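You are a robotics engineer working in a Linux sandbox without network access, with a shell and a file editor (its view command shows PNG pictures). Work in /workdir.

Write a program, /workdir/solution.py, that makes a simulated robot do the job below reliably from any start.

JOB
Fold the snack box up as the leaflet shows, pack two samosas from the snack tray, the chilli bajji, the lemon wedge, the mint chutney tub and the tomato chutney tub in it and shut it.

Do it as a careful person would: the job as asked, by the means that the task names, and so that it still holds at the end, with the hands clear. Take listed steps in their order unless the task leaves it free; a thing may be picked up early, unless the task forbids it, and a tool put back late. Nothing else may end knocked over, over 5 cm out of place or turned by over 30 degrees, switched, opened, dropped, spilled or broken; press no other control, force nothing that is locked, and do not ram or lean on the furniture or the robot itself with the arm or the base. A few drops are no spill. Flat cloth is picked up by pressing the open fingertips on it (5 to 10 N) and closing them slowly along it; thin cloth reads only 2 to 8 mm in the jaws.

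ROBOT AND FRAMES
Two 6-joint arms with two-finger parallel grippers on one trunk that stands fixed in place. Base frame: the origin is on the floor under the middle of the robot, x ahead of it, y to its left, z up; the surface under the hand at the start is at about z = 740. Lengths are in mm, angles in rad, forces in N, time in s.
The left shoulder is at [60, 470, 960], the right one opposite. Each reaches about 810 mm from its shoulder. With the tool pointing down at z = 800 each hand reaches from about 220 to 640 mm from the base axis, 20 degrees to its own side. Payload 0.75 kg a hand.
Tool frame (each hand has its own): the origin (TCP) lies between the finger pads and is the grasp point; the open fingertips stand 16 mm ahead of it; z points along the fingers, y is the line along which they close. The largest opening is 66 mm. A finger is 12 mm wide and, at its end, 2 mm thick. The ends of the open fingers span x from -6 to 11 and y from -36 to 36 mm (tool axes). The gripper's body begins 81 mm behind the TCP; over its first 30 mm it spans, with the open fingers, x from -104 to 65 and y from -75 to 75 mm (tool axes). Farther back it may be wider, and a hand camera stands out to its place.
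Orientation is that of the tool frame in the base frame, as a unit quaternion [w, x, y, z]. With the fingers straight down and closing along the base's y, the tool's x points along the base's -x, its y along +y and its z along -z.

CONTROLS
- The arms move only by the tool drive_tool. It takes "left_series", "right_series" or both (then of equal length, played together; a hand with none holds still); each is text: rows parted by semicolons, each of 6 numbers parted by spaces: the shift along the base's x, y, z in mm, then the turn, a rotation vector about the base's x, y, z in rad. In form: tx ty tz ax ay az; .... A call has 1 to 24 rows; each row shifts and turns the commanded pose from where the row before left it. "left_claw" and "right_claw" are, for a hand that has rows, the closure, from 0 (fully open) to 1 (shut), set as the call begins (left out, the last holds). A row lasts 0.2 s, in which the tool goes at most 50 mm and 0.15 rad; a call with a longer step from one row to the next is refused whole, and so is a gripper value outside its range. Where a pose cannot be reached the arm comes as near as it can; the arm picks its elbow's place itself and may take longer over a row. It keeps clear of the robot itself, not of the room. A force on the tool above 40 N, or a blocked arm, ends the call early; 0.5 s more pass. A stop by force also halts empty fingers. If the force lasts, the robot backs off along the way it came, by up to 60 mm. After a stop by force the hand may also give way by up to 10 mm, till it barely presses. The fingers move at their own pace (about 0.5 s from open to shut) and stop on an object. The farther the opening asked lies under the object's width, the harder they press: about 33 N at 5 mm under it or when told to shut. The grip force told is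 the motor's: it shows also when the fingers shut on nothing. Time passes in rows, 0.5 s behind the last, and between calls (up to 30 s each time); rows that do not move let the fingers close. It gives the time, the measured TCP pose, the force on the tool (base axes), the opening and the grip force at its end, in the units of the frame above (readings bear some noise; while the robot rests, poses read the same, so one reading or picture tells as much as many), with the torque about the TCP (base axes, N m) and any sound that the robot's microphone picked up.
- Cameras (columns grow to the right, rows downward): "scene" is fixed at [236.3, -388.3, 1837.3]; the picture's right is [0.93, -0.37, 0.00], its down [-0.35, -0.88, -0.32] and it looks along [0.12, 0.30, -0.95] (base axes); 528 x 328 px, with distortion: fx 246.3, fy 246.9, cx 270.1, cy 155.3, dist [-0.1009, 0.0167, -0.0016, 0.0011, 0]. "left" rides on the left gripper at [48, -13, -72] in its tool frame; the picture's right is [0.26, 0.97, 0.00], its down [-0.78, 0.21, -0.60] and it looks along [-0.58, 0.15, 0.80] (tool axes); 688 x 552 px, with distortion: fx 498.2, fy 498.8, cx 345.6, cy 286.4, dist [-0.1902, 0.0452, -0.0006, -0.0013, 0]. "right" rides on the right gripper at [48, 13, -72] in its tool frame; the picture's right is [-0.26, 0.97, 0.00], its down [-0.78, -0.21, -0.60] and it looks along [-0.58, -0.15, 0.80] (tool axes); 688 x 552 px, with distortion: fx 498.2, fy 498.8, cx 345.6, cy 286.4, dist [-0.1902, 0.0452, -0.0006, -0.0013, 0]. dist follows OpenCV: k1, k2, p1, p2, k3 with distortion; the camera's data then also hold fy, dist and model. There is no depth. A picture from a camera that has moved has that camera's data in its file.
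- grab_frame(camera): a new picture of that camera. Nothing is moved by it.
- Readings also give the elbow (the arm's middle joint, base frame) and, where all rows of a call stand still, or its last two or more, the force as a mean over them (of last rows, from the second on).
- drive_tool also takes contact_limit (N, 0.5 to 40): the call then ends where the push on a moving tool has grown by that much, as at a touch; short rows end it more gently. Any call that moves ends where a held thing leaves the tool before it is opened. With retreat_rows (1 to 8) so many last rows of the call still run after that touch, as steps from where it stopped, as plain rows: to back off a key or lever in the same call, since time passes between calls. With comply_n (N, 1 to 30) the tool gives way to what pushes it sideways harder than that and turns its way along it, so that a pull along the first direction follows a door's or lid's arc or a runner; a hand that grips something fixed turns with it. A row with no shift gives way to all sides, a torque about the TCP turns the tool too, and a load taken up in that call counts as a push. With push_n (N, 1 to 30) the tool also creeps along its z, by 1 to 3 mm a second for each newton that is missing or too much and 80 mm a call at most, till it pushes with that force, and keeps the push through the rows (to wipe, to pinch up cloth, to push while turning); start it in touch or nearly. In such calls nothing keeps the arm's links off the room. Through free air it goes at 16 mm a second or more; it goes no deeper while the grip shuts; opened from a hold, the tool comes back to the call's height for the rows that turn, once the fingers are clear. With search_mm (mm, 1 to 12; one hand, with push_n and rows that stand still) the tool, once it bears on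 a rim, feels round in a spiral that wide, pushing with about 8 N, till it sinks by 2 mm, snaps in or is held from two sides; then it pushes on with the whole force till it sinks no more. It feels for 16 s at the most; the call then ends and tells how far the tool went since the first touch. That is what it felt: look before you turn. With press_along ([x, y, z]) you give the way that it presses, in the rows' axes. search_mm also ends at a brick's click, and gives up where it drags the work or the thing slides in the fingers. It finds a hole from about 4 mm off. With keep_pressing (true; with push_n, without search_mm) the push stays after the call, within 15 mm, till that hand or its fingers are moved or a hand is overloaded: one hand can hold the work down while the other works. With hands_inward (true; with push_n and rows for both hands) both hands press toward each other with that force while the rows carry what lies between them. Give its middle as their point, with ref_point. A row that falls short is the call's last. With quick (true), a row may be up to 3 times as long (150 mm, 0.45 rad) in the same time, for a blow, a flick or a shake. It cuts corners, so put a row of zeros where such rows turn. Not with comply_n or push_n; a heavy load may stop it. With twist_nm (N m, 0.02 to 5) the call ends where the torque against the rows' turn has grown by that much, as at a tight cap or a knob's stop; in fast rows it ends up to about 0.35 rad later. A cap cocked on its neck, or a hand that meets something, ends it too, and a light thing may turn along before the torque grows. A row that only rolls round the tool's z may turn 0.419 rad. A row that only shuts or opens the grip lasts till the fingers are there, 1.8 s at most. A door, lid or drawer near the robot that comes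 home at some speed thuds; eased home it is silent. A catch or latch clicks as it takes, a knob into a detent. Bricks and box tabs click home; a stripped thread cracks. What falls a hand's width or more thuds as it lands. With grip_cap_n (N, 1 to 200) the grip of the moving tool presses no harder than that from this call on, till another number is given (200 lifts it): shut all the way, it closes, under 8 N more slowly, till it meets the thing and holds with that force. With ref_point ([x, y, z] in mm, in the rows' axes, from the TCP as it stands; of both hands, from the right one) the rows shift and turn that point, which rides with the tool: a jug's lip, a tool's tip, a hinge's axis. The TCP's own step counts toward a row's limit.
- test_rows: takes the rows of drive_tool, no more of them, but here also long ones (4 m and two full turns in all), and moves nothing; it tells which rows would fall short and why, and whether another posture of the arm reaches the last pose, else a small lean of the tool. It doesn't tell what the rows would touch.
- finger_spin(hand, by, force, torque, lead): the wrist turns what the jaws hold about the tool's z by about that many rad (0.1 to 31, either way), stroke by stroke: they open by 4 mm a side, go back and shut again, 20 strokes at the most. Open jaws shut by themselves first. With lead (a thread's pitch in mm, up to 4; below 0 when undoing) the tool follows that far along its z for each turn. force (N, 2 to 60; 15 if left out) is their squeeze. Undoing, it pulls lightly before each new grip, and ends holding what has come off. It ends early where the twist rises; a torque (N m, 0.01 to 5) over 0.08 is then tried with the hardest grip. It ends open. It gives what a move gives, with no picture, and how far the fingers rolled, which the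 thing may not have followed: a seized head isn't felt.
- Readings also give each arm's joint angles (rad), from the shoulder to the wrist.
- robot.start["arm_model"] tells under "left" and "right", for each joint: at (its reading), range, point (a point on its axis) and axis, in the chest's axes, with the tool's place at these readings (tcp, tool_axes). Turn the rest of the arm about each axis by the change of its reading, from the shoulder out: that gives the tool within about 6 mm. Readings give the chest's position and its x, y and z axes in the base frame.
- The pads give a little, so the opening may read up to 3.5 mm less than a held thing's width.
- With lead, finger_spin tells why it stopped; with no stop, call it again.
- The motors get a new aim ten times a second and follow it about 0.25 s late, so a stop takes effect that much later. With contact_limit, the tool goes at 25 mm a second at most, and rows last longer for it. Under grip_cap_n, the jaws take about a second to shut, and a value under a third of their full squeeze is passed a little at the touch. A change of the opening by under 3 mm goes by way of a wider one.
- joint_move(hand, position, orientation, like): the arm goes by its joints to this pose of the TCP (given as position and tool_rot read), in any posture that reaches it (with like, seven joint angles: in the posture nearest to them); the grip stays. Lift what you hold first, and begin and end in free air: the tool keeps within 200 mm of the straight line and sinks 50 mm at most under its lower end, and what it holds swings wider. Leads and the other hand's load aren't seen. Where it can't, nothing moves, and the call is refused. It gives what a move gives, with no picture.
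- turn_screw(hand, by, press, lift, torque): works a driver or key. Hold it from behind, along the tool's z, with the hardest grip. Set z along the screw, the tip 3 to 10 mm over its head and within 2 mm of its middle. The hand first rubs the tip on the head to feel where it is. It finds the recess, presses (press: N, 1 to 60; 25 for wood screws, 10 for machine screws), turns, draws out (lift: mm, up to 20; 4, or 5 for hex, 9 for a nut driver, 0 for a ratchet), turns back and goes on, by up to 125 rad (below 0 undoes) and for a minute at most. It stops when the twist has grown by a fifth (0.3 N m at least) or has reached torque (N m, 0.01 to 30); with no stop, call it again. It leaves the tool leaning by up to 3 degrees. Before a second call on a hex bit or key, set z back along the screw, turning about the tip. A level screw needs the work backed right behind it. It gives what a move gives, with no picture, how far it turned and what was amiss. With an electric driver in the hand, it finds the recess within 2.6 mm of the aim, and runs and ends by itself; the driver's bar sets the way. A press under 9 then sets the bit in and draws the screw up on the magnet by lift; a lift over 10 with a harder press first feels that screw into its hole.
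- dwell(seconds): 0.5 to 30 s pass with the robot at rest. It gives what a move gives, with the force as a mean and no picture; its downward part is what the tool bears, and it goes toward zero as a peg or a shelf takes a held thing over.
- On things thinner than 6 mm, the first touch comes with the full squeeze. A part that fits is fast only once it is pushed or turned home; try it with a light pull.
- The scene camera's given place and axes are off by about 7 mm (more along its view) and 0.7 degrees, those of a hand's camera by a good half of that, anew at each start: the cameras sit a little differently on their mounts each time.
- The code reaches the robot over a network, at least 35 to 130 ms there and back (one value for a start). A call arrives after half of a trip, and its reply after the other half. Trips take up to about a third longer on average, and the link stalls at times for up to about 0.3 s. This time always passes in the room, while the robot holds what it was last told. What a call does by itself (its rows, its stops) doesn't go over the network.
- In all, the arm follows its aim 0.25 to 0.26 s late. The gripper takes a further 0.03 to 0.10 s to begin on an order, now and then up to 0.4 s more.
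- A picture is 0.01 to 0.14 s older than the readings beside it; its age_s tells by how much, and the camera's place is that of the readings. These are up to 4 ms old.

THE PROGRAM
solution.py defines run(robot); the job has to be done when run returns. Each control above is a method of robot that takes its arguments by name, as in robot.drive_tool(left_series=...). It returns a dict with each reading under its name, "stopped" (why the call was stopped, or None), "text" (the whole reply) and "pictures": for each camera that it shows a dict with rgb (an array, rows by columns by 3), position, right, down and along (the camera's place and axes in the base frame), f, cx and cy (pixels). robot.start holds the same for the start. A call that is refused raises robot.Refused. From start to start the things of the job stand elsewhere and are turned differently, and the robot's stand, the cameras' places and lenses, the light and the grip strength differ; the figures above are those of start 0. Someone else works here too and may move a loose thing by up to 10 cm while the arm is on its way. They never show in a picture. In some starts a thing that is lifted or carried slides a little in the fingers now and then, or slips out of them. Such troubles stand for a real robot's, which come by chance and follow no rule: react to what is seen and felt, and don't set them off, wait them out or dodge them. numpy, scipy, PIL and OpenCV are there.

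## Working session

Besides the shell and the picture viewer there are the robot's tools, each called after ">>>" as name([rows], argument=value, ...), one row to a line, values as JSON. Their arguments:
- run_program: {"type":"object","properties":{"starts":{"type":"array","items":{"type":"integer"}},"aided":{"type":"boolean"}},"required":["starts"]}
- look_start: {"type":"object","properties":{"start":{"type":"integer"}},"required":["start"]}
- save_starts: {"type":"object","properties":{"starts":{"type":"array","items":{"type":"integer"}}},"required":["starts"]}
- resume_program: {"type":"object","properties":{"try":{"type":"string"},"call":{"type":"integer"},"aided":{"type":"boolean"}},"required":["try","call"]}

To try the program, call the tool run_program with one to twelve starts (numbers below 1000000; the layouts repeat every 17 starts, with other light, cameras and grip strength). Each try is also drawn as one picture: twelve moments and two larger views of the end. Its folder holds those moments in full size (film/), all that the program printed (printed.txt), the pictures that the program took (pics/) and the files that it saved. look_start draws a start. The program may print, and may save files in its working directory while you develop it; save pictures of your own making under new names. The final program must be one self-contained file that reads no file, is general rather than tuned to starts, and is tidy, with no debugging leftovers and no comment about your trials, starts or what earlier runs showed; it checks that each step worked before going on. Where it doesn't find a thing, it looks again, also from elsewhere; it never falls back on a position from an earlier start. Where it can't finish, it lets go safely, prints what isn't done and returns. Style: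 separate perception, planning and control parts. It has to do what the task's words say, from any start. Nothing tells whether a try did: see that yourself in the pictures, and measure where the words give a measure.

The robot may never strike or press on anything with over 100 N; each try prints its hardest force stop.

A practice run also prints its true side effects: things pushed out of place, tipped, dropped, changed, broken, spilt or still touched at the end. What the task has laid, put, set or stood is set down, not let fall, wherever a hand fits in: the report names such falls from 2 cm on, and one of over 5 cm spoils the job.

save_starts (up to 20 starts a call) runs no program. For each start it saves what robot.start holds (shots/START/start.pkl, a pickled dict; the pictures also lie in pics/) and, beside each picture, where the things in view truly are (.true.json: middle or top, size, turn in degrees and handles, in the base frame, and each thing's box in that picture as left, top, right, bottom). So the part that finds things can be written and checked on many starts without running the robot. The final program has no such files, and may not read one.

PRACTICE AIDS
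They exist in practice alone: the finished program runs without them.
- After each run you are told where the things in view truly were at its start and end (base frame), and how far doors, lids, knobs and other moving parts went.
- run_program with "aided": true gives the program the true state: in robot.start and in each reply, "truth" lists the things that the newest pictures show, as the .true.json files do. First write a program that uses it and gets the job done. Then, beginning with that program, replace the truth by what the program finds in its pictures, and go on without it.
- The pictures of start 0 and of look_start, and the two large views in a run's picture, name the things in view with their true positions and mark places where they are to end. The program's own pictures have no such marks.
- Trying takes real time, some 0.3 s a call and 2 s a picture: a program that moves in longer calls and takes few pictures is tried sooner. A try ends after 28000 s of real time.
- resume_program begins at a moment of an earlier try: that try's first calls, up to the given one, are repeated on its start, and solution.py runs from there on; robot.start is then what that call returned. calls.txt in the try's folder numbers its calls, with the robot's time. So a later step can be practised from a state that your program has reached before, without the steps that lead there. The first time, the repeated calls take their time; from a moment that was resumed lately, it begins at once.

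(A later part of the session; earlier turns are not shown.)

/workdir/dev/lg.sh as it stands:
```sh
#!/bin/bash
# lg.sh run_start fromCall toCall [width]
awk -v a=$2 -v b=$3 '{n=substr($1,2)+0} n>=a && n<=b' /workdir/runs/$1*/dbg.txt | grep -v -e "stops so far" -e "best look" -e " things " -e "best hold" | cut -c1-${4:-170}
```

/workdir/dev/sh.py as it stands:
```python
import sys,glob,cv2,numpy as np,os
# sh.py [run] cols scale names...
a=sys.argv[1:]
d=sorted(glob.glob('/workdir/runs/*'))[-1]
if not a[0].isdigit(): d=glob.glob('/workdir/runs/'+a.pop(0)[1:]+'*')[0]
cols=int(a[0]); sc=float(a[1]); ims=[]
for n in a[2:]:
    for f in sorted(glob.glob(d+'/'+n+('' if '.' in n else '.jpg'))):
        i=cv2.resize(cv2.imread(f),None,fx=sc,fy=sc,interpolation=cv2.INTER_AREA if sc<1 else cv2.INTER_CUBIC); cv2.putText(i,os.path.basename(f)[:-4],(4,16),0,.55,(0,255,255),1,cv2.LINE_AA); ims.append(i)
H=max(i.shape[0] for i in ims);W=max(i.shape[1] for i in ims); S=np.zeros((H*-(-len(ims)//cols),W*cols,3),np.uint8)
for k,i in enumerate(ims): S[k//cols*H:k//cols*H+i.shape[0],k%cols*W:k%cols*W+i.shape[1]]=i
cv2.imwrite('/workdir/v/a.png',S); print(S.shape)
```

View /workdir/runs/065_start2/film.png

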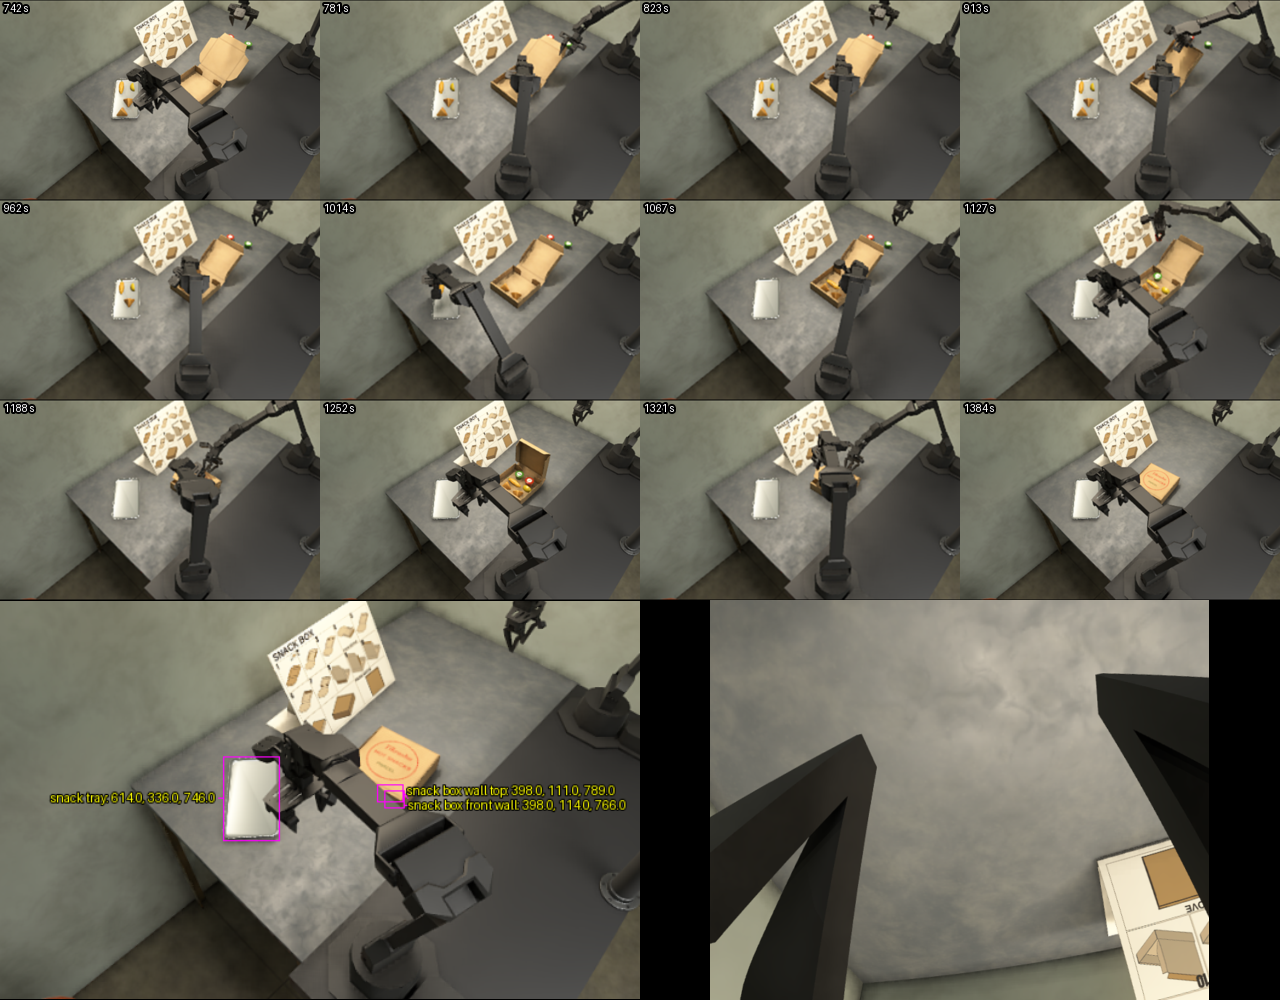

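```bash
cd /workdir; dev/lg.sh 065_start2 297 375; dev/lg.sh 065_start2 486 600; sed -n 320,475p src/g_job.py
```

```text
[297] ==== STEP 10 fold the lid's wings and flap in wall 0 cpu 0
[299] hold l [-21.   1.   4.] lag [ 0.5 -1.1 -0.2] ex [  2.   1. -25.] w 0.0 sq 26
[301] look r 125/142 at 388 21 87 err 0.5 -0.6 0.1 f=91 top=89 inner=89 b=38 lid=3 side+=88 fear+=91 bear+=86 side-=90 fear-=90 bear-=87 | Rside=92 flap=1 b=38 Lside=92 R
[301] best turn the wing room 25 cost 0.26
[304] pinch r [-248.  124.  131.] lag [-0.5 -0.4 -0.1] ex [ 1. -1. -1.] w 2.0 sq 33
[305] pinch r [-237.   76.  143.] lag [ 2.3 -6.6  3.4] ex [ 3. -3. -1.] w 2.2 sq 33
[313] look r 111/154 at 389 21 86 err -0.5 -1.7 -0.2 lid=-2 wing+=76 | flap=-11
[313] best squeeze a wing room 40 cost 0.00
[317] over r [-239.   83.  126.] lag [-0.6 -5.2  1.2] ex [-0. -4. -2.] w 40.5 sq 30
[318] snap | Rwing=92 b=35 flap=1 lid=3
[320] level r [-242.   74.  121.] lag [-0.5 -5.1  1.6] ex [ 1. -3. -0.] w 16.9 sq 6
[321] snap | Rwing=139 flap=-0 b=38 lid=-1
[323] squeezed r [-242.   73.  121.] lag [-0.8 -3.8  1.7] ex [ 1. -2. -1.] w 9.3 sq 7
[324] snap | Rwing=155 b=40 lid=-2
[328] look r 145/174 at 392 24 89 err -2.3 -2.0 -0.4 b=41 lid=-6 wing+=92 bear-=89 | b=38 Lfear=90
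[328] best turn the wing room 25 cost 0.26
[332] pinch r [-255. -123.  121.] lag [-0.2 -0.5  1. ] ex [-0.  1.  1.] w 1.8 sq 33
[333] pinch r [-244.  -68.  137.] lag [ 0.9 -0.7  1.3] ex [ 1. -1. -1.] w 2.3 sq 33
[341] look r 122/153 at 392 24 89 err -1.7 -1.8 -0.1 lid=-9 wing-=77 | flap=-9
[341] best squeeze a wing room 40 cost 0.00
[346] over r [-243.  -79.  122.] lag [0.2 0.4 1.1] ex [ 0.  2. -0.] w 36.0 sq 1
[347] snap | Lwing=113 flap=-8 b=36 lid=-0 Rwing=92
[349] level r [-247.  -73.  118.] lag [ 1.1  3.6 -0.7] ex [-0.  2.  0.] w 15.5 sq 2
[350] snap | Lwing=150 flap=-6
[351]    ! stopped in row 1 (right hand): the held thing left the tool; the commanded pose is now the measured one
[355] squeezed r [-248.  -70.  119.] lag [ 1.3  1.3 -1.2] ex [ 0.  0. -1.] w 9.4 sq 4
[356] snap | Lwing=163
[360] look r 138/157 at 391 24 89 err -0.8 -1.5 0.0 b=39 lid=-5 flap=-2 wing+=90 wing-=97 | 
[360] best turn the flap room 25 cost 0.00
[363] pinch r [-301.    1.  142.] lag [-0.4 -0.5  0.1] ex [-0.  0. -1.] w 1.7 sq 33
[364] pinch r [-274.   -1.  146.] lag [-0.8  1.3 -0.2] ex [-1.  1.  1.] w 1.8 sq 33
[374] look r 149/172 at 391 22 89 err -1.6 -0.9 0.2 flap=54 wing-=95 | flap=52 lid=1 Lwing=94 b=33 Rfear=90
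[375] ==== STEP 11 pack a samosa wall 427 cpu 6
[375] best move the samosa room 7 cost 0.00
[486] ==== STEP 17 shut the lid wall 735 cpu 13
[489] look l 103/114 at 389 24 88 err -0.5 0.8 -0.1 fear+=93 bear+=88 bear-=86 | 
[490] best swing the lid room 34 cost 0.00
[490] best tuck the flap in room 40 cost 0.00
[490] best take hold of the box room 6 cost 0.19
[493] pinch l [41. 98. 31.] lag [-0.7 -0.4  0.2] ex [-3. -2. -2.] w 2.0 sq 33
[497] swung r [-31.   0. 140.] lag [ 0.5 -0.4  1.3] ex [ 1. -0. -3.] w 66.0 sq 0
[498] snap | lid=41 Rside=89
[503] nested r [-83.  -2.  53.] lag [ 2.4  2.  -2.5] ex [ 4. -2. -8.] w 59.3 sq 4
[504] snap | b=85 lid=70 Lbear=89 flap=38
[507] look l 69/72 at 391 19 89 err -2.0 1.2 -0.7 b=89 lid=67 flap=51 | b=87 Rbear=89 flap=41
[508] tuck l [106.  -0. 138.] lag [ 0.5  0.2 -0.8] ex [ 0.  0. -0.] w 0.0 sq 23
[509] snap | lid=71
[510] tuck l [ 96.   0. 114.] lag [-0.5 -0.4  1.5] ex [-0. -0.  1.] w 0.0 sq 23
[511] snap | 
[512] tuck l [95.  1. 94.] lag [ 0.1 -0.9  0.4] ex [-1.  0. -1.] w 0.0 sq 23
[513] snap | flap=62 b=90
[514] tuck l [90.  1. 83.] lag [-0.  -1.1 -0.2] ex [-3. -0. -2.] w 0.0 sq 23
[515] snap | flap=83 lid=72
[516] tuck l [84.  1. 70.] lag [ 0.2 -0.9  1.1] ex [-4.  1. -1.] w 0.0 sq 23
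[517] snap | flap=101 lid=76
[518] tuck l [82.  2. 58.] lag [ 3.  -2.4  0.2] ex [-2.  1. -2.] w 0.0 sq 24
[519] snap | flap=106 b=86 lid=79
[520] tuck l [82.  4. 50.] lag [ 4.6 -4.  -1. ] ex [-3. -0. -2.] w 0.0 sq 23
[521] snap | flap=71 lid=69
[526] pressed l [79. -0. 43.] lag [-8.8  0.1  8.9] ex [1. 3. 3.] w 0.0 sq 23
[527] snap | flap=108 lid=79
[534] look l 105/112 at 391 4 89 err -1.2 1.0 -0.4 f=89 b=66 lid=30 flap=54 bear+=91 wing+=94 bear-=90 | flap=64 Rwing=91
[535] TROUBLE the lid stands at only 30 degrees
[538] look l 116/120 at 392 4 89 err -1.5 0.2 -0.4  | 
[541] look r 22/32 at 394 2 89 err -2.5 -1.7 -0.5 b=51 lid=44 flap=62 | lid=46 b=50 Rbear=88 Lbear=88
[544] look l 73/77 at 392 4 89 err -1.0 0.1 -0.4 b=49 lid=48 flap=60 wing+=89 bear-=88 | 
[545] best swing the lid room 37 cost 0.00
[545] best tuck the flap in room 40 cost 0.00
[545] best take hold of the box room 8 cost 0.43
[548] pinch l [45. 98. 30.] lag [-0.4 -0.1  0.9] ex [5. 3. 2.] w 2.1 sq 33
[552] swung r [-36. -12. 156.] lag [  6.   12.3 -15.1] ex [  9.  -2. -16.] w 65.8 sq 0
[553] snap | lid=60 Lwing=93
[558] nested r [-82.  -0.  49.] lag [1.9 0.4 1.1] ex [ 2. -1. -6.] w 57.9 sq 1
[559] snap | b=84 Rbear=89 Lbear=89 lid=68 Rwing=92 flap=62 Rside=92
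[562] look l 69/71 at 399 14 94 err -1.8 0.7 -0.4 top=85 b=86 lid=69 flap=55 fear-=92 | lid=70 flap=54 Lwing=92
[563] tuck l [106.  -0. 137.] lag [ 0.4  0.3 -0.1] ex [1. 1. 0.] w 0.0 sq 26
[564] snap | 
[565] tuck l [ 96.   0. 115.] lag [-0.4 -0.4 -0.4] ex [-2. -1. -2.] w 0.0 sq 26
[566] snap | b=86 lid=68
[567] tuck l [94.  1. 96.] lag [ 0.8 -1.  -1.4] ex [-2. -1. -2.] w 0.0 sq 26
[568] snap | flap=67 lid=72
[569] tuck l [87.  4. 84.] lag [ 3.  -3.7 -0.9] ex [-1.  0. -2.] w 0.0 sq 26
[570] snap | flap=80 lid=74
[571] tuck l [81.  4. 72.] lag [ 3.4 -4.1 -1.3] ex [-2.  1. -1.] w 0.0 sq 26
[572] snap | flap=94 lid=76
[573] tuck l [82.  5. 59.] lag [ 3.4 -5.1 -0.2] ex [-3. -1. -1.] w 0.0 sq 26
[574] snap | flap=96 lid=80
[575] tuck l [82.  5. 50.] lag [ 4.3 -5.3 -1. ] ex [-3. -1. -1.] w 0.0 sq 25
[576] snap | lid=82
[581] pressed l [74.  4. 45.] lag [-4.3 -3.7  6.9] ex [-1. -0.  0.] w 0.0 sq 26
[582] snap | b=88 flap=85 lid=94
[589] look l 89/93 at 401 13 96 err -1.7 0.7 -0.7 top=84 b=90 lid=87 flap=90 fear+=85 fear-=96 wing-=90 | 
[590] ==== END wall 1487 cpu 23
    def get_under(self, arm, bite, rows, helper, pinches, lift, force):
        """Put a fingertip under the blank's end while the other hand lifts the box by its wall."""
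        self.travel(arm, self.plan.before_edge(bite, rows, 20, 35), OPEN)
        self.look(arm)
        arm.follow([self.plan.before_edge(bite, rows, 16, 2)])
        arm.learn()
        self.take_wall(helper, pinches[0])
        helper.follow([shifted(pinches[0], lift * EZ)], 50)
        arm.follow([self.plan.before_edge(bite, rows, 0, 1)], 40)
        trace("under", arm)
        helper.follow([shifted(pinches[0], 3 * EZ), pinches[1], pinches[1]], 50, [0 * force, 0.2 * force, force])
        trace("hold", helper)

    def lift_by_edge(self, arm, bite, rows, back_rows, seconds):
        poses, forces = self.plan.edge_stroke(bite, rows)
        arm.follow(poses[1:], 40, forces[1:])
        trace("lifted", arm)
        self.rig.wait(seconds)
        poses, forces = self.plan.edge_stroke(bite, back_rows)
        arm.follow(poses, 50, forces)


class Job(Worker):
    """The steps, in the leaflet's order.  Each does what is still to do of it, and checks it."""

    def steps(self):
        return [("find the blank", self.calibrate),
                ("find the things to pack", self.survey),
                ("fold the near side up", self.first_side),
                ("fold both sides up", self.sides),
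                ("turn the front ears in", self.front_ears),
                ("fold the front wall up and over", self.front_wall),
                ("turn the inner wall down", self.inner_wall),
                ("press the inner wall's tabs home", self.tabs),
                ("turn the back ears in", self.back_ears),
                ("fold the back wall up", self.back_wall),
                ("fold the lid's wings and flap in", self.wings_and_flap),
                *(("pack a " + slot[0], partial(self.pack, index)) for index, slot in enumerate(SLOTS_IN_BOX)),
                ("shut the lid", self.shut)]

    def stands(self, name, degrees):
        return self.world.angle(name) > rad(degrees)

    def require(self, name, degrees):
        if not self.stands(name, degrees):
            raise Trouble("the %s stands at only %.0f degrees" % (name, np.degrees(self.world.angle(name))))

    # ---- first look round ------------------------------------------------------------

    def fly(self, poses):
        """Take both hands, well above everything, to their poses."""
        self.rig.play(*(arm.through([self.world.readings_for(hand, poses[hand])], claw=OPEN)
                        for hand, arm in self.arms.items()))
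        for arm in self.arms.values():
            arm.learn()

    def calibrate(self):
        """Find the blank, and from it and the fingers' outlines the errors of arms and cameras."""
        world = self.world
        aside = {hand: frame(leaning(0.0), (300, -400 * SIDE[hand], 1060)) for hand in HANDS}
        self.fly(aside)
        for arm in self.arms.values():
            world.see_fingers(arm.look())
        scenes = [self.overlook(), View("scene", self.robot.start["pictures"]["scene"])]
        fit, place = find_box(world, scenes[0], rad(np.arange(0, 360, 3)))
        trace("blank", fit)
        world.put_box(place, [8, 8, 0.04])
        world.see_box(scenes[0])
        self.plan.leaflet = find_leaflet(world, scenes)
        x, y = np.clip(place[:2, 3], (390, -60), (450, 60))
        failed = 0
        for dx, dy, z, *angles in CALIBRATION:
            heading, lean, roll = rad(angles)
            self.fly({hand: frame(leaning(s * heading, lean, s * roll), (x + dx, y - s * dy, z))
                      for hand, s in SIDE.items()})
            failed += sum(self.look(arm).fails() for arm in self.arms.values())
        self.fly(aside)
        if failed > 2:
            raise Trouble("the blank cannot be made out")

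    def survey(self):
        plan = self.plan
        for arm in self.arms.values():
            self.note_things(arm.look())
        self.look_for_missing()
        food = [thing for thing in plan.things if thing.kind is not TUB]
        middle = np.mean([thing.place() for thing in food], 0)
        plan.tray = find_tray(self.world, [self.look_over(middle + shift, 340) for shift in (-40 * EY, 40 * EY)], food)
        trace("tray", plan.tray[:2, 3], np.degrees(yaw_of(plan.tray)), plan.leaflet[:2, 3])
        self.park(self.left, self.right)

    # ---- the sides -------------------------------------------------------------------

    def first_side(self):
        """With nothing to grip on the flat blank, crease its far side by lifting the near edge,
        so that this edge stays off the table; then scoop it up and bend the near wall in the jaws."""
        plan, world, s = self.plan, self.world, self.plan.near()
        near, far, bite = side_wall(s), side_wall(-s), plan.fork()
        if self.stands(near, 12):
            return
        self.make_room(plan.blank_place, self.drag_blank)
        holder, arm = (self.left, self.right)[::s]
        self.states = [{near: rad(a), far: rad(b)} for a, b in ((0, 0), (0, 15), (35, 15))]
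        self.press_on(holder, plan.prise_hold(), -24 * EZ)
        self.travel(arm, shifted(plan.prising(0, 9), 25 * EZ), OPEN)
        self.look(arm)
        arm.follow([shifted(plan.prising(0, 7), 8 * EZ), plan.prising(0, 5)], 25, [np.zeros(3), -1.5 * EZ])
        self.rig.play(arm.along([plan.prising(0, -1)], 20, plan.box_way(0, -9 * s, -2)),
                      holder.along([holder.target()], push=plan.box_way(0, 3 * s, -24)))
        poses, forces = plan.prise_stroke(0, PRISE_ANGLE)
        arm.follow(poses, 30, forces)
        trace("prised", arm)
        self.rig.wait(2)
        poses, forces = plan.prise_stroke(PRISE_ANGLE, rad(5))
        arm.follow(poses, 60, np.array(forces) * np.linspace(1, 0.6, len(forces))[:, None])
        self.rig.play(arm.along([plan.prising(rad(5), 12)], 30), holder.along([holder.target()], push=-24 * EZ))
        poses, forces = plan.scoop_stroke()
        arm.follow([shifted(poses[0], 12 * EZ)], 60)
        arm.learn()
        trace("edge", arm, "snap")
        arm.follow(poses[:2], 30, forces[:2])
        arm.follow(poses[2:], 60, forces[2:])
        for opening in (OPEN, 40, bite.opening - 1):
            poses, forces = plan.fork_stroke(max(opening, bite.opening))
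            arm.follow(poses[:1], 50, forces[0], opening)
        trace("forked", arm, "snap")
        self.let_go(holder, distance=50)
        self.park(holder)
        arm.follow(poses[1:], 60, forces[1:])
        trace("bent", arm)
        world.put_box(plan.after_fork(), [4, 4, 0.03])
        world.assume(far, rad(15), rad(2))
        self.inspect(holder, vec(30, 0, 0), [{near: rad(69)}, {near: 0}])
        self.require(near, 50)
        way = plan.push_stroke(bite, rad(70), SIDE_PUSH, 0)[0][::3]
        self.hold(holder, [(60, -30 * s), (75, -50 * s)], hands_cloud(way, OPEN))
        self.push_over(arm, bite, rad(70), rad(35))
        self.let_go(holder)
        self.park(holder)
        for ear in ("front ear", "back ear"):
            world.assume(ear + near[-1], rad(-3), rad(3))
        self.inspect(arm, vec(0, 40 * s, 10), self.states)
        self.park(arm)

    def sides(self):
        plan = self.plan
        for name in ("side+", "side-"):
            angle = self.world.angle(name)
            if self.stands(name, 75):
                continue
            hand, bite = plan.choose_push(name, SIDE_PUSH)
            arm, holder = self.arms[hand], self.arms[OTHER[hand]]
            away = -np.sign(bite.along * PANELS[name].axis[0])
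            way = plan.push_stroke(bite, angle, SIDE_PUSH, angle)[0][::3]
            self.hold(holder, [(away * 30, 0), (away * 45, 0), (away * 65, 0)], hands_cloud(way, OPEN))
            self.inspect(arm, PANELS[name].pivot * [1, 0.7, 1])
```

```bash
cd /workdir; cat src/e_folding.py src/f_packing.py
```

```text
# Lifting a chain of three panels by its free edge with one finger.  Each row has the angles of
# the three creases and the hand's lean (degrees), the finger's overlap with the edge, and its
# forces along and across the card.
ROLL = [(7, 0, 0, 35, 12, 0, 0), (17, 8, 7, 22, 10, 1, 4.5), (36, 8, 7, 14, 10, 1, 3.5),
        (60, 7, 6, 8, 11, 1, 3), (75, 7, 6, 6, 11, 0, 3), (90, 7, 6, 4, 10, 0, 3),
        (93, 20, 12, 0, 10, 0, 8), (93, 42, 11, 0, 10, 0, 6.5), (84, 50, 11, 0, 10, 3, 6),
        (85, 70, 11, 0, 10, 3, 6), (87, 90, 11, 0, 10, 2, 7), (87, 92, 22, 0, 10, 2, 10)]
UNROLL = [(87, 88, 20, 0, 10, 0, 3), (80, 65, 20, 0, 10, 0, 2), (60, 55, 20, 0, 10, 0, 0)]
RAISE = [(3, 0, 0, 35, 12, 0, 0), (17, 14, 3, 22, 12, 0.5, 2), (36, 12, 3, 16, 12, 0.5, 1.5),
         (60, 10, 2, 16, 14, 0, 1), (90, 9, 2, 25, 16, 0, 1), (93, 13, 3, 25, 16, 0, 2)]
LOWER = [(80, 5, 1, 0, 12, 0, 0), (62, 0, 0, 0, 12, 0, 0), (45, 0, 0, 0, 12, 0, 0)]

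# Scooping up the blank's near edge: its tilt, how far under and below the edge the fingertip is,
# the hand's lean and slant, and the forces inward and upward.
SCOOP = [(0, -7, -2.5, 19, 0, 0, 0), (0, 3.5, -1, 22, 0, 2, -1), (8, 6, 6, 29, 0, 2, 1),
         (20, 15, 8, 42, 5, 2, 2), (30, 25, 5, 45, 15, 2, 2), (36, 28, 3, 45, 15, 2, 2)]
# Setting it down with the near wall in the jaws: its tilt, the wall's slope, how far the blank
# has come toward the robot, and the force downward.
FORK = [(25, 25, 0, -0.8), (15, 35, 0, 1), (7, 50, 12, 2), (2, 62, 30, 3), (0, 70, 50, 3)]
PRISE_ANGLE = rad(35)
SIDE_PUSH = rad(150)
TWIST = rad(150)
WING_TWIST = rad(138)

# Turning the inner wall down with the jaws astride the front: the inner fingertip's place (x, z),
# the opening, the hand's tilt, and the forces along x and z.  CATCH does the same for an inner
# wall that has sprung back level.
TURN_DOWN = [(135, 75, 54, 0, 0, 0), (87, 73, 54, 0, -1, -1), (60, 60, 54, 0, 0, -3),
             (57, 50, 52, 0, 1, -6), (57, 38, 50, 0, 2, -12), (62, 27, 44, 0, 3, -10),
             (68, 19, 36, 6, 3, -8), (75, 15, 28, 10, 3, -6)]
CATCH = [(90, 63, 56, -35, 0, 0), (53, 62, 56, -35, -4, 0), (55, 47, 46, -20, -4, -2),
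         (58, 32, 42, -4, -1, -6), (66, 19, 34, 6, 2, -7), (74, 15, 28, 10, 3, -6)]

# Getting a wing and the lid between the jaws as a wedge, and then flat: the fingertips' middle
# (along the lid, in from the wing's crease, off the lid) and the hand's roll.
SQUEEZE = [(-338, -28, 7, 24), (-286, -28, 7, 24), (-286, -4, 8, 24), (-286, -2, 16, 24), (-286, 14, 16, 24),
           (-286, 23, 10, 3)]

# Swinging the lid over with a finger's back: the angles of the back wall and the lid, how far up
# the lid the finger is, the hand's lean, and the forces across and along the lid.
SWING = [(38, 0, 168, 65, 0, 0), (60, 3, 168, 58, 0.6, 0), (88, 8, 164, 50, 1, 0.5),
         (91, 20, 158, 45, 3, 1.5), (91, 40, 145, 35, 2.5, 2)]
SWING_ON = [(91, 55, 100, 22, 2.5, 1.5), (90, 62, 62, 16, 3.5, 2), (89, 65, 44, 16, 4, 2),
            (89, 66, 44, 40, 4, 0)]
# Bending the flap in behind the front wall: the angles of the lid and the flap, and the force.
TUCK = [(66, 52, 0), (70, 70, 2), (72, 88, 3.5), (75, 104, 5), (79, 104, 5), (82, 102, 5)]
NEST = 58.0                     # the opening at which one finger is on the lid, the other behind it


def sweep(start, end, step):
    return np.linspace(start, end, int(abs(end - start) / rad(step)) + 2)


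def with_midpoints(rows):
    rows = np.array(rows, float)
    return np.insert(rows, range(1, len(rows)), (rows[1:] + rows[:-1]) / 2, 0)


class FoldPlanner(Planner):
    """The strokes that fold the box, as poses and the forces to exert at them."""

    # ---- the first wall, from a blank that lies flat ----------------------------------

    def fork(self):
        s = self.near()
        return Bite(side_wall(s), -45 * s, rad(20), rad(15) * s, -s)

    def tilted(self, tilt, bend=0.0, shift=0.0):
        """The blank's frames when it is lifted about its far crease."""
        s = self.near()
        hinge = turned_about(PANELS[side_wall(-s)].pivot, EX * s * tilt)
        return panel_frames(self.world.box() @ frame(p=(0, s * shift, 0)) @ hinge, {side_wall(s): bend})

    def prise_place(self):
        """Where along the box its near edge is lifted, so that both hands reach their places."""
        return np.clip(20 - self.near() * self.world.box()[1, 3], -30, 58)

    def prising(self, angle, beyond=0.0):
        """The pose in which a fingertip bears on the near edge of the tilted blank."""
        s, reach = self.near(), 2 * HALF + WALL + beyond
        R = rot(EX * s * 0.8 * angle) @ oriented(vec(0.2, -0.12 * s, -1), EY)
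        tip = vec(self.prise_place(), s * (reach * np.cos(angle) - HALF), 1 + reach * np.sin(angle))
        return self.world.box() @ placed(tip, R, self.fork().trailing_tip(OPEN))

    def prise_stroke(self, start, end):
        angles = sweep(start, end, 5)
        return ([self.prising(a) for a in angles],
                [self.box_way(*rot(EX * self.near() * a) @ [0, -9 * self.near(), 1]) for a in angles])

    def prise_hold(self):
        """The pose that holds the far wall down.  It leaves room for the motors' aims too, for
        the robot keeps these apart, and they lie beyond the hands that push."""
        s, raised = self.near(), box_cloud(self.tilted(rad(36)))
        way = [shifted(self.prising(rad(4)), self.box_way(0, -58 * s, 45)), self.prising(PRISE_ANGLE),
               self.scoop_stroke()[0][-1]]
        return self.press(HANDS[s < 0], [(self.prise_place() + ahead, -114 * s) for ahead in (15, 28, 40)],
                          np.vstack([raised[raised[:, 2] > TABLE_Z + 14], hands_cloud(way, OPEN)]))

    def scoop_stroke(self):
        bite, poses, forces = self.fork(), [], []
        for tilt, under, below, lean, slant, inward, upward in SCOOP:
            tip = apply(bite.crease(self.tilted(rad(tilt))), [0, bite.width - under, -CARD / 2 - below])
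            R = bite.crease(self.tilted(0.0))[:3, :3] @ bite.axes(rad(90 - lean), rad(slant) * self.near())
            poses.append(placed(tip, R, bite.trailing_tip(OPEN)))
            forces.append(self.box_way(0, -inward * self.near(), upward))
        return poses, forces

    def fork_stroke(self, opening=None):
        return ([self.fork().holding(self.tilted(rad(tilt), rad(slope - tilt), shift), opening)
                 for tilt, slope, shift, _ in FORK], [-row[3] * EZ for row in FORK])

    def after_fork(self):
        return self.world.box() @ frame(p=(0, self.near() * FORK[-1][2], 0))

    # ---- pushing a wall over ---------------------------------------------------------

    def push_stroke(self, bite, start, end, kept, clear=0.0):
        """Push a wall on with the trailing finger, the fingers about down."""
        poses, forces = [], []
        for angle in sweep(start, end, 8):
            frames = self.world.frames(**{bite.name: angle})
            lean, overlap, grab = (np.interp(angle, rad([20, 50, 85]), values) for values in
                                   (rad([12, 10, 4]), (7.5, 9, 13), (4, 3, 0)))
            poses.append(bite.pushing(frames, np.pi / 2 - angle - lean, overlap, clear))
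            forces.append(bite.crease(frames)[:3, :3]
                          @ [0, -grab, crease_moment(angle, kept) / (bite.width - 5)])
        return poses, forces

    def choose_push(self, name, deepest):
        """The hand and the bite that push a wall over from where it rests."""
        angle, card, fixtures = self.world.angle(name), box_cloud(self.world.frames()), self.fixtures()

        def room(choice):
            hand, bite = choice
            poses = self.push_stroke(bite, angle, deepest, angle)[0]
            return self.room(hand, [shifted(poses[0], 35 * EZ)] + poses[::4], OPEN, fixtures, card)

        return best(((slant ** 2, (hand, Bite(name, along, 0.0, slant, flip))) for hand, along, slant, flip
                     in product(HANDS, (45, -45), rad([0, 18, -18, 32, -32]), (1, -1))),
                    room, 20, "push a side up")

    # ---- twisting small flaps --------------------------------------------------------

    def twist_stroke(self, bite, start, end):
        return [bite.pinching(self.world.frames(**{bite.name: a})) for a in sweep(start, end, 15)]

    def _pinches(self, hand, name):
        """Ways to pinch an ear, a wing or the lid's flap, with their costs."""
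        panel = PANELS[name]
        for flip in (1, -1):
            if "ear" in name:
                crease = crease_frame(self.world.frames(), name)
                upward, outward = np.sign(crease[2, 0]), rot_z(bearing_of(hand, crease[:3, 3]))
                for sway in rad([0, 4, 8]):
                    yield 4 * sway, Bite(name, 6 * upward, 0.0, -np.pi / 2 * upward, flip, 33,
                                         rot(-sway * outward[:, 1]))
            elif "wing" in name:
                for slant in rad([55, 65, 75, 85]):
                    yield (slant - rad(55)) / 2, Bite(name, (-296 - panel.pivot[0]) * panel.axis[0], 0.0,
                                                slant * panel.axis[0], flip, 31)
            else:
                for along, slant in product((0, 40, -40), rad([0, 20, -20, 40, -40, 55, -55])):
                    yield abs(along) / 200 + abs(slant) / 2, Bite(name, along, 0.0, slant, flip, 17)

    def choose_twist(self, hand, name, deepest):
        avoid = np.vstack([self.fixtures(), self.other_arm(hand)])

        def room(bite):
            poses = self.twist_stroke(bite, self.world.angle(name), deepest)
            return self.room(hand, [drawn_back(poses[0], 35)] + poses, 0, avoid)

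        return best(self._pinches(hand, name), room, 25, "turn the " + name.strip("+-"))

    def squeeze_stroke(self, name, flip):
        lid, panel = self.world.frames()["lid"], PANELS[name]
        return [lid @ placed(panel.pivot * EY + vec(x, 0, z) - inward * panel.out,
                             oriented(EX, flip * (EZ + np.tan(rad(roll)) * panel.out)))
                for x, inward, z, roll in SQUEEZE]

    # ---- the front and the back ------------------------------------------------------

    def edge_stroke(self, bite, rows):
        poses, forces = [], []
        for *angles, lean, overlap, grab, force in with_midpoints(rows):
            frames = self.world.frames(**dict(zip(lineage(bite.name)[::-1], rad(angles))))
            poses.append(bite.pushing(frames, rad(90 - sum(angles) - lean), overlap))
            forces.append(bite.crease(frames)[:3, :3] @ [0, -grab, force])
        return poses, forces

    def before_edge(self, bite, rows, outward, upward):
        """The stroke's first pose, but short of the edge."""
        return shifted(self.edge_stroke(bite, rows[:2])[0][0],
                       self.box_way(*PANELS[bite.name].out) * outward + upward * EZ)

    def edge_room(self, hand, bite, rows, avoid):
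        way = [self.before_edge(bite, rows, 16, 2)] + self.edge_stroke(bite, rows)[0][::2]
        return min(self.room(hand, way[:2], OPEN, avoid), self.room(hand, way, OPEN))

    def edge_bites(self, name):
        """Ways to get a finger under the blank's front or back end, with their costs."""
        alongs = (0,) if name == "inner" else (20, -20, 50, -50)
        return [(slant ** 2 + abs(along) / 200, Bite(name, along, 0.0, slant, flip))
                for along, slant, flip in product(alongs, rad([0, 15, -15]), (1, -1))]

    def choose_edge(self, hand, name, rows):
        fixtures = self.fixtures()
        return best(self.edge_bites(name), lambda bite: self.edge_room(hand, bite, rows, fixtures), 20,
                    "get under the blank's end")

    def either_way_round(self, hand, poses_for, what):
        """Of the hand's two ways round, 1 and -1, the one with more room for some poses."""
        other = self.other_arm(hand)
        return best([(0, 1), (0, -1)], lambda flip: self.room(hand, poses_for(flip), 30, other), 40, what)

    def astride(self, flip, x, z, opening, tilt=0.0):
        """The pose with the jaws astride the front wall and the inner fingertip at (x, z)."""
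        R = rot_y(-rad(tilt)) @ oriented(-EZ, flip * EX)
        return self.world.box() @ placed(vec(x, 0, z), R, TIP - [0, flip * opening / 2, 0])

    def on_front_wall(self, flip, z):
        return self.world.box() @ placed(vec(89, 0, z), oriented(-EZ, flip * EY))

    # ---- the lid ---------------------------------------------------------------------

    def lid_frames(self, back, lid, flap=52):
        return self.world.frames(back=rad(back), lid=rad(lid), flap=rad(flap))

    def behind_lid(self, flip, back, lid, up, lean, clear=0.0, opening=OPEN):
        point = apply(self.lid_frames(back, lid)["lid"], [-HALF - WALL - up, 0, -1 - clear])
        R = self.world.box()[:3, :3] @ rot_y(-rad(lean)) @ oriented(-EZ, flip * EX)
        return placed(point, R, TIP + [0, flip * (opening / 2 + 1), 0])

    def swing_stroke(self, flip, rows):
        return ([self.behind_lid(flip, *row[:4]) for row in rows],
                [self.lid_frames(*row[:2])["lid"][:3, :3] @ [row[5], 0, row[4]] for row in rows])

    def nested(self, flip, lid, lean):
        return self.behind_lid(flip, 90, lid, 44, lean, opening=NEST)

    def lid_cloud(self, back, lid):
        frames = self.lid_frames(back, lid, np.degrees(self.world.angle("flap")))
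        return box_cloud({name: T for name, T in frames.items() if "lid" in lineage(name)})

    def before_flap(self, flip, lid, flap, clear=0.0):
        point = apply(self.lid_frames(90, lid, flap)["flap"], PANELS["flap"].pivot * EX - [26, 0, 2 + clear])
        return placed(point, self.world.box()[:3, :3] @ rot_y(rad(45)) @ oriented(-EZ, flip * EX))

    def on_lid(self, flip, x, z):
        return self.world.box() @ placed(vec(x, 0, z), rot_y(rad(30)) @ oriented(-EZ, flip * EX))

    # ---- where to work ---------------------------------------------------------------

    def footprint(self, zone=NOTHING):
        """Points on the table under the box as it is folded, and in a zone, in the box's frame."""
        return np.vstack([box_cloud(panel_frames(np.eye(4), self.world.angles())), zone]) * [1, 1, 0]

    def _work_place(self, xs, ys, ideal, room, zone=NOTHING):
        """A place for the box, and the points on the table that it needs free to get and be there.

        With the box supposed at a place, room(points) tells how well the hands can work on it.
        Tubs count against a place only as a cost, for they can be set aside.
        """
        here, tubs = self.world.box(), [thing for thing in self.things if thing.kind is TUB]
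        fixed, loose = self.fixtures(tubs), np.vstack([NOTHING] + [tub.cloud()[::3] for tub in tubs])
        card, needed = (cKDTree(self.footprint(extra)[:, :2]) for extra in (NOTHING, zone))

        def gap(place, points):
            return min(tree.query(apply(inverse(T), points)[:, :2])[0].min(initial=99)
                       for tree, T in ((needed, place), (card, blend(here, place, 0.5))))

        def room_at(place):
            least = gap(place, fixed) - 4
            with self.world.supposing(place):
                return least if least <= 0 else min(least, room(fixed))

        places = [(0.25 + np.hypot(x - ideal[0], y - ideal[1]) / 150 + abs(turn), on_table(x, y, np.pi / 2 + turn))
                  for x, y, turn in product(xs, ys, rad([0, 6, -6]))]
        if (xs[0] - 6 < here[0, 3] < xs[-1] + 8 and ys[0] - 6 < here[1, 3] < ys[-1] + 6
                and abs(yaw_of(here) - rad(90)) < rad(9)):
            places.append((0.0, here))
        place = best([(cost + 0.5 * (gap(T, loose) < (3 if T is here else 10)), T) for cost, T in places],
                     room_at, 9, "make room for the work")
        return place, np.vstack([apply(place, self.footprint(zone))] + [
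            apply(blend(here, place, u), self.footprint()) for u in (0.3, 0.65)])

    def blank_place(self):
        def room(_):
            least = min(self.room("right", poses, 40) for poses in (
                [self.prising(0), self.prising(PRISE_ANGLE)], self.scoop_stroke()[0][1::2], self.fork_stroke()[0][::2]))
            with suppress(Trouble):
                return least if least <= 0 or self.prise_hold() is not None else 0
            return 0

        return self._work_place((422, 430, 440), range(-90, 71, 10), (430, 20), room,
                                self.footprint() + [0, FORK[-1][2], 0])

    def _twist_room(self, hand, name, deepest=TWIST):
        strokes = (self.twist_stroke(bite, 0, deepest) for _, bite in self._pinches(hand, name))
        return max(self.room(hand, [drawn_back(poses[0], 35)] + poses[::2], 0) for poses in strokes)

    def front_ears_place(self):
        return self._work_place((350, 365, 380, 395), range(-70, 81, 10), self.world.box()[:2, 3],
                                lambda _: min(self._twist_room("left", "front ear" + s) for s in "+-"))

    def front_wall_place(self):
        def room(fixed):
            return max(self.edge_room("left", bite, ROLL, fixed) for _, bite in self.edge_bites("inner")) - 3

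        return self._work_place((350, 365, 380, 395), range(-90, 81, 10), self.world.box()[:2, 3], room)

    def back_place(self):
        behind = np.mgrid[-425:-360:10, -10:51:10, :1].reshape(3, -1).T

        def room(_):
            ear = self._twist_room("right", "back ear-")
            with self.world.supposing(back=rad(39), lid=rad(2)):
                return min(ear, *(self._twist_room("right", "wing" + s, WING_TWIST) - 5 for s in "+-"))

        return self._work_place((365, 380, 390), range(-10, 41, 10), (378, 20), room, behind)


# Where each thing goes on the box's floor: x, y, and the direction in which the jaws close.
SLOTS_IN_BOX = [(SAMOSA, 45, -34, 90), (SAMOSA, 45, 34, 90), (BAJJI, -5, -29, 0), (LEMON, -5, 54, 0),
                (MINT, -56, -35, 90), (TOMATO, -56, 35, 90)]
FLOOR_LOW, FLOOR_HIGH = vec(-88, -87), vec(78, 87)      # what the ears, wings and flap leave free


class Grasp:
    """A hand's pose on a thing, and the frame on the thing's foot whose y the jaws close along."""

    def __init__(self, thing, turn, lean, tilt, flip):
        kind = thing.kind
        self.thing, self.opening = thing, min(OPEN, kind.width + 16)
        self.foot = thing.pose @ frame(rot_z(turn)) @ frame(p=kind.grip * [1, 1, 0])
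        T = self.foot @ placed(kind.grip * EZ, rot(EX * tilt) @ rot_y(lean) @ oriented(-EZ, flip * EY))
        tips = FINGER[:4] + [0, self.opening / 2, 0]
        lowest = apply(T, np.vstack([tips, tips * [1, -1, 1]]))[:, 2].min()
        self.pose = drawn_back(T, (lowest - self.foot[2, 3] - kind.low) / T[2, 2])

    def eyeing(self):
        """A pose on the way down from which the camera sees the thing between the fingers."""
        return self.pose @ frame(p=(40, 0, -110))

    def move_to(self, foot):
        return foot @ inverse(self.foot)


class PackPlanner(FoldPlanner):
    """How to pick things up, carry them and set them down."""

    def on_free_table(self, point):
        behind, aside, _ = apply(inverse(self.leaflet), point)
        return 190 < point[0] < 900 and abs(point[1]) < 750 and (behind < 0 or abs(aside) > LEAFLET[1] / 2)

    def floor_margin(self, cloud):
        flat = apply(inverse(self.world.box()), cloud)[:, :2]
        return np.minimum(flat - FLOOR_LOW, FLOOR_HIGH - flat).min()

    def in_box(self, thing):
        return self.floor_margin(thing.cloud()) > -6

    def slots(self, x, y, closing):
        """Places on the box's floor, with costs that grow away from the one meant."""
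        steps = (0, 5, -5, 12, -12, 25, -25, 50, -50, 90, -90)
        for dx, dy, turn, half in product(steps, steps, (0, 20, -20, 45, -45, 90), (0, 180)):
            if abs(x + dx) < 70 and abs(y + dy) < 70:
                yield (np.hypot(dx, dy) / 20 + abs(turn) / 25,
                       self.world.box() @ frame(rot_z(rad(closing - 90 + turn + half)), (x + dx, y + dy, CARD)))

    def places_aside(self, thing, needed):
        """Places on the table near a thing, well off some points and the lane behind the box."""
        lane = np.mgrid[290:480:20, -440:0:20, :1].reshape(3, -1).T
        taken = cKDTree(np.vstack([needed, lane, self.fixtures([thing])])[:, :2])
        for dx, dy in product(range(-240, 241, 30), repeat=2):
            x, y = thing.place()[:2] + [dx, dy]
            if 320 < x < 560 and abs(y) < 580 and taken.query([x, y])[0] > 60:
                yield from ((np.hypot(dx, dy) / 100, on_table(x, y, turn)) for turn in rad(range(0, 360, 60)))

    def _grasps(self, thing, like):
        ways = thing.kind.ways
        turns = np.arange(ways) * 2 * np.pi / ways if ways == 3 else [0.0] if ways else rad(range(0, 180, 30))
        for turn, lean, tilt, flip in product(turns, rad([0, 12, -12, 22, -22, 30, -30, 38, -38, 44, -44]),
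                                              rad([0, 8, -8, 20, -20]), (1, -1)):
            grasp = Grasp(thing, turn, lean, tilt, flip)
            change = 0 if like is None else min(0.4, np.linalg.norm(step_between(like, grasp.pose)[1]))
            yield lean ** 2 * 2 + abs(tilt) * 6 + change, grasp

    def choose_grasp(self, hand, thing, places, like=None):
        """A grasp with room for the fingers, and the place (of some) to set the thing down with it."""
        avoid, own = np.vstack([self.fixtures([thing]), self.standing_card()]), thing.cloud()
        tree, grasps = cKDTree(avoid), list(self._grasps(thing, like))

        def room_for_thing(grasp, foot):
            cloud = apply(grasp.move_to(foot), own)
            least = self.floor_margin(cloud) + 4 if foot[2, 3] > TABLE_Z + 1 else 60
            return least if least <= 0 else min(least, tree.query(cloud)[0].min())

        @cache
        def room_to_take(grasp):
            return 3 + self.room(hand, [grasp.eyeing(), drawn_back(grasp.pose, 30), grasp.pose,
                                        shifted(grasp.pose, 70 * EZ)], grasp.opening, avoid, own)

        def room(choice):
            grasp, (foot, least) = choice
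            if room_to_take(grasp) <= 0:
                return 0
            T = grasp.move_to(foot) @ grasp.pose
            return min(least, room_to_take(grasp), 1 + self.room(
                hand, [T, shifted(T, 65 * EZ), drawn_back(T, 60)], thing.kind.width + 10, avoid))

        free = [(cost, (foot, room_for_thing(grasps[0][1], foot))) for cost, foot in places]
        free = sorted((one for one in free if one[1][1] > 2), key=lambda one: one[0])[:200]
        grasp, (foot, _) = best(((a + b, (grasp, place)) for a, grasp in grasps for b, place in free), room, 7,
                                "move the " + thing.name)
        return grasp, foot

    def carry_path(self, hand, grasp, foot):
        """Poses that take a held thing to a place, level and no higher than need be."""
        move = grasp.move_to(foot)
        start, end = grasp.pose[:3, 3], (move @ grasp.pose)[:3, 3]
        avoid = self.everything(hand, [grasp.thing])
        tree, held = cKDTree(avoid), apply(inverse(grasp.pose), grasp.thing.cloud())
        across, length = np.cross(EZ, unit((end - start) * [1, 1, 0])), np.linalg.norm(end - start)

        def path(height, rise, aside, turn):
            return [frame(rot_z(turn * u) @ grasp.pose[:3, :3],
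                          start + (end - start) * u + across * aside * np.sin(np.pi * u)
                          + min(height, 45 + rise * length * u, 72 + 0.9 * length * (1 - u)) * EZ)
                    for u in np.linspace(0, 1, 21)]

        def room(poses):
            if min(T[0, 3] for T in poses) < min(280, start[0], end[0]) - 1:
                return 0
            least = min(tree.query(apply(T, held))[0].min() for T in poses) - 8
            return least if least <= 0 else min(least, self.room(hand, poses, grasp.thing.kind.width, avoid))

        turns = yaw_of(move) - vec(0, 2 * np.pi * np.sign(yaw_of(move)))
        return best(((height / 70 + abs(aside) / 150 + abs(turn) / 3, path(height, rise, aside, turn))
                     for height, rise, aside, turn in
                     product((45, 78, 110, 160, 220), (10, 1), (0, 80, -80, 150, -150), turns)),
                    room, 12, "carry the " + grasp.thing.name)
```

```bash
cd /workdir; python dev/sh.py r065 4 0.5 509 513 515 517 519 521 527 534 570 574 576 582; ls runs/065_start2 | head -80
```

```text
(828, 1376, 3)
301.jpg
313.jpg
318.jpg
321.jpg
324.jpg
328.jpg
341.jpg
347.jpg
350.jpg
356.jpg
360.jpg
374.jpg
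377.jpg
394.jpg
396.jpg
413.jpg
416.jpg
433.jpg
435.jpg
451.jpg
454.jpg
469.jpg
471.jpg
486.jpg
489.jpg
498.jpg
504.jpg
507.jpg
509.jpg
511.jpg
513.jpg
515.jpg
517.jpg
519.jpg
521.jpg
527.jpg
534.jpg
538.jpg
541.jpg
544.jpg
553.jpg
559.jpg
562.jpg
564.jpg
566.jpg
568.jpg
570.jpg
572.jpg
574.jpg
576.jpg
582.jpg
589.jpg
calls.txt
dbg.txt
film
film.png
pics
printed.txt
s10.pkl
s11.pkl
s12.pkl
s13.pkl
s14.pkl
s15.pkl
s16.pkl
s17.pkl
s18.pkl
solution.py
```

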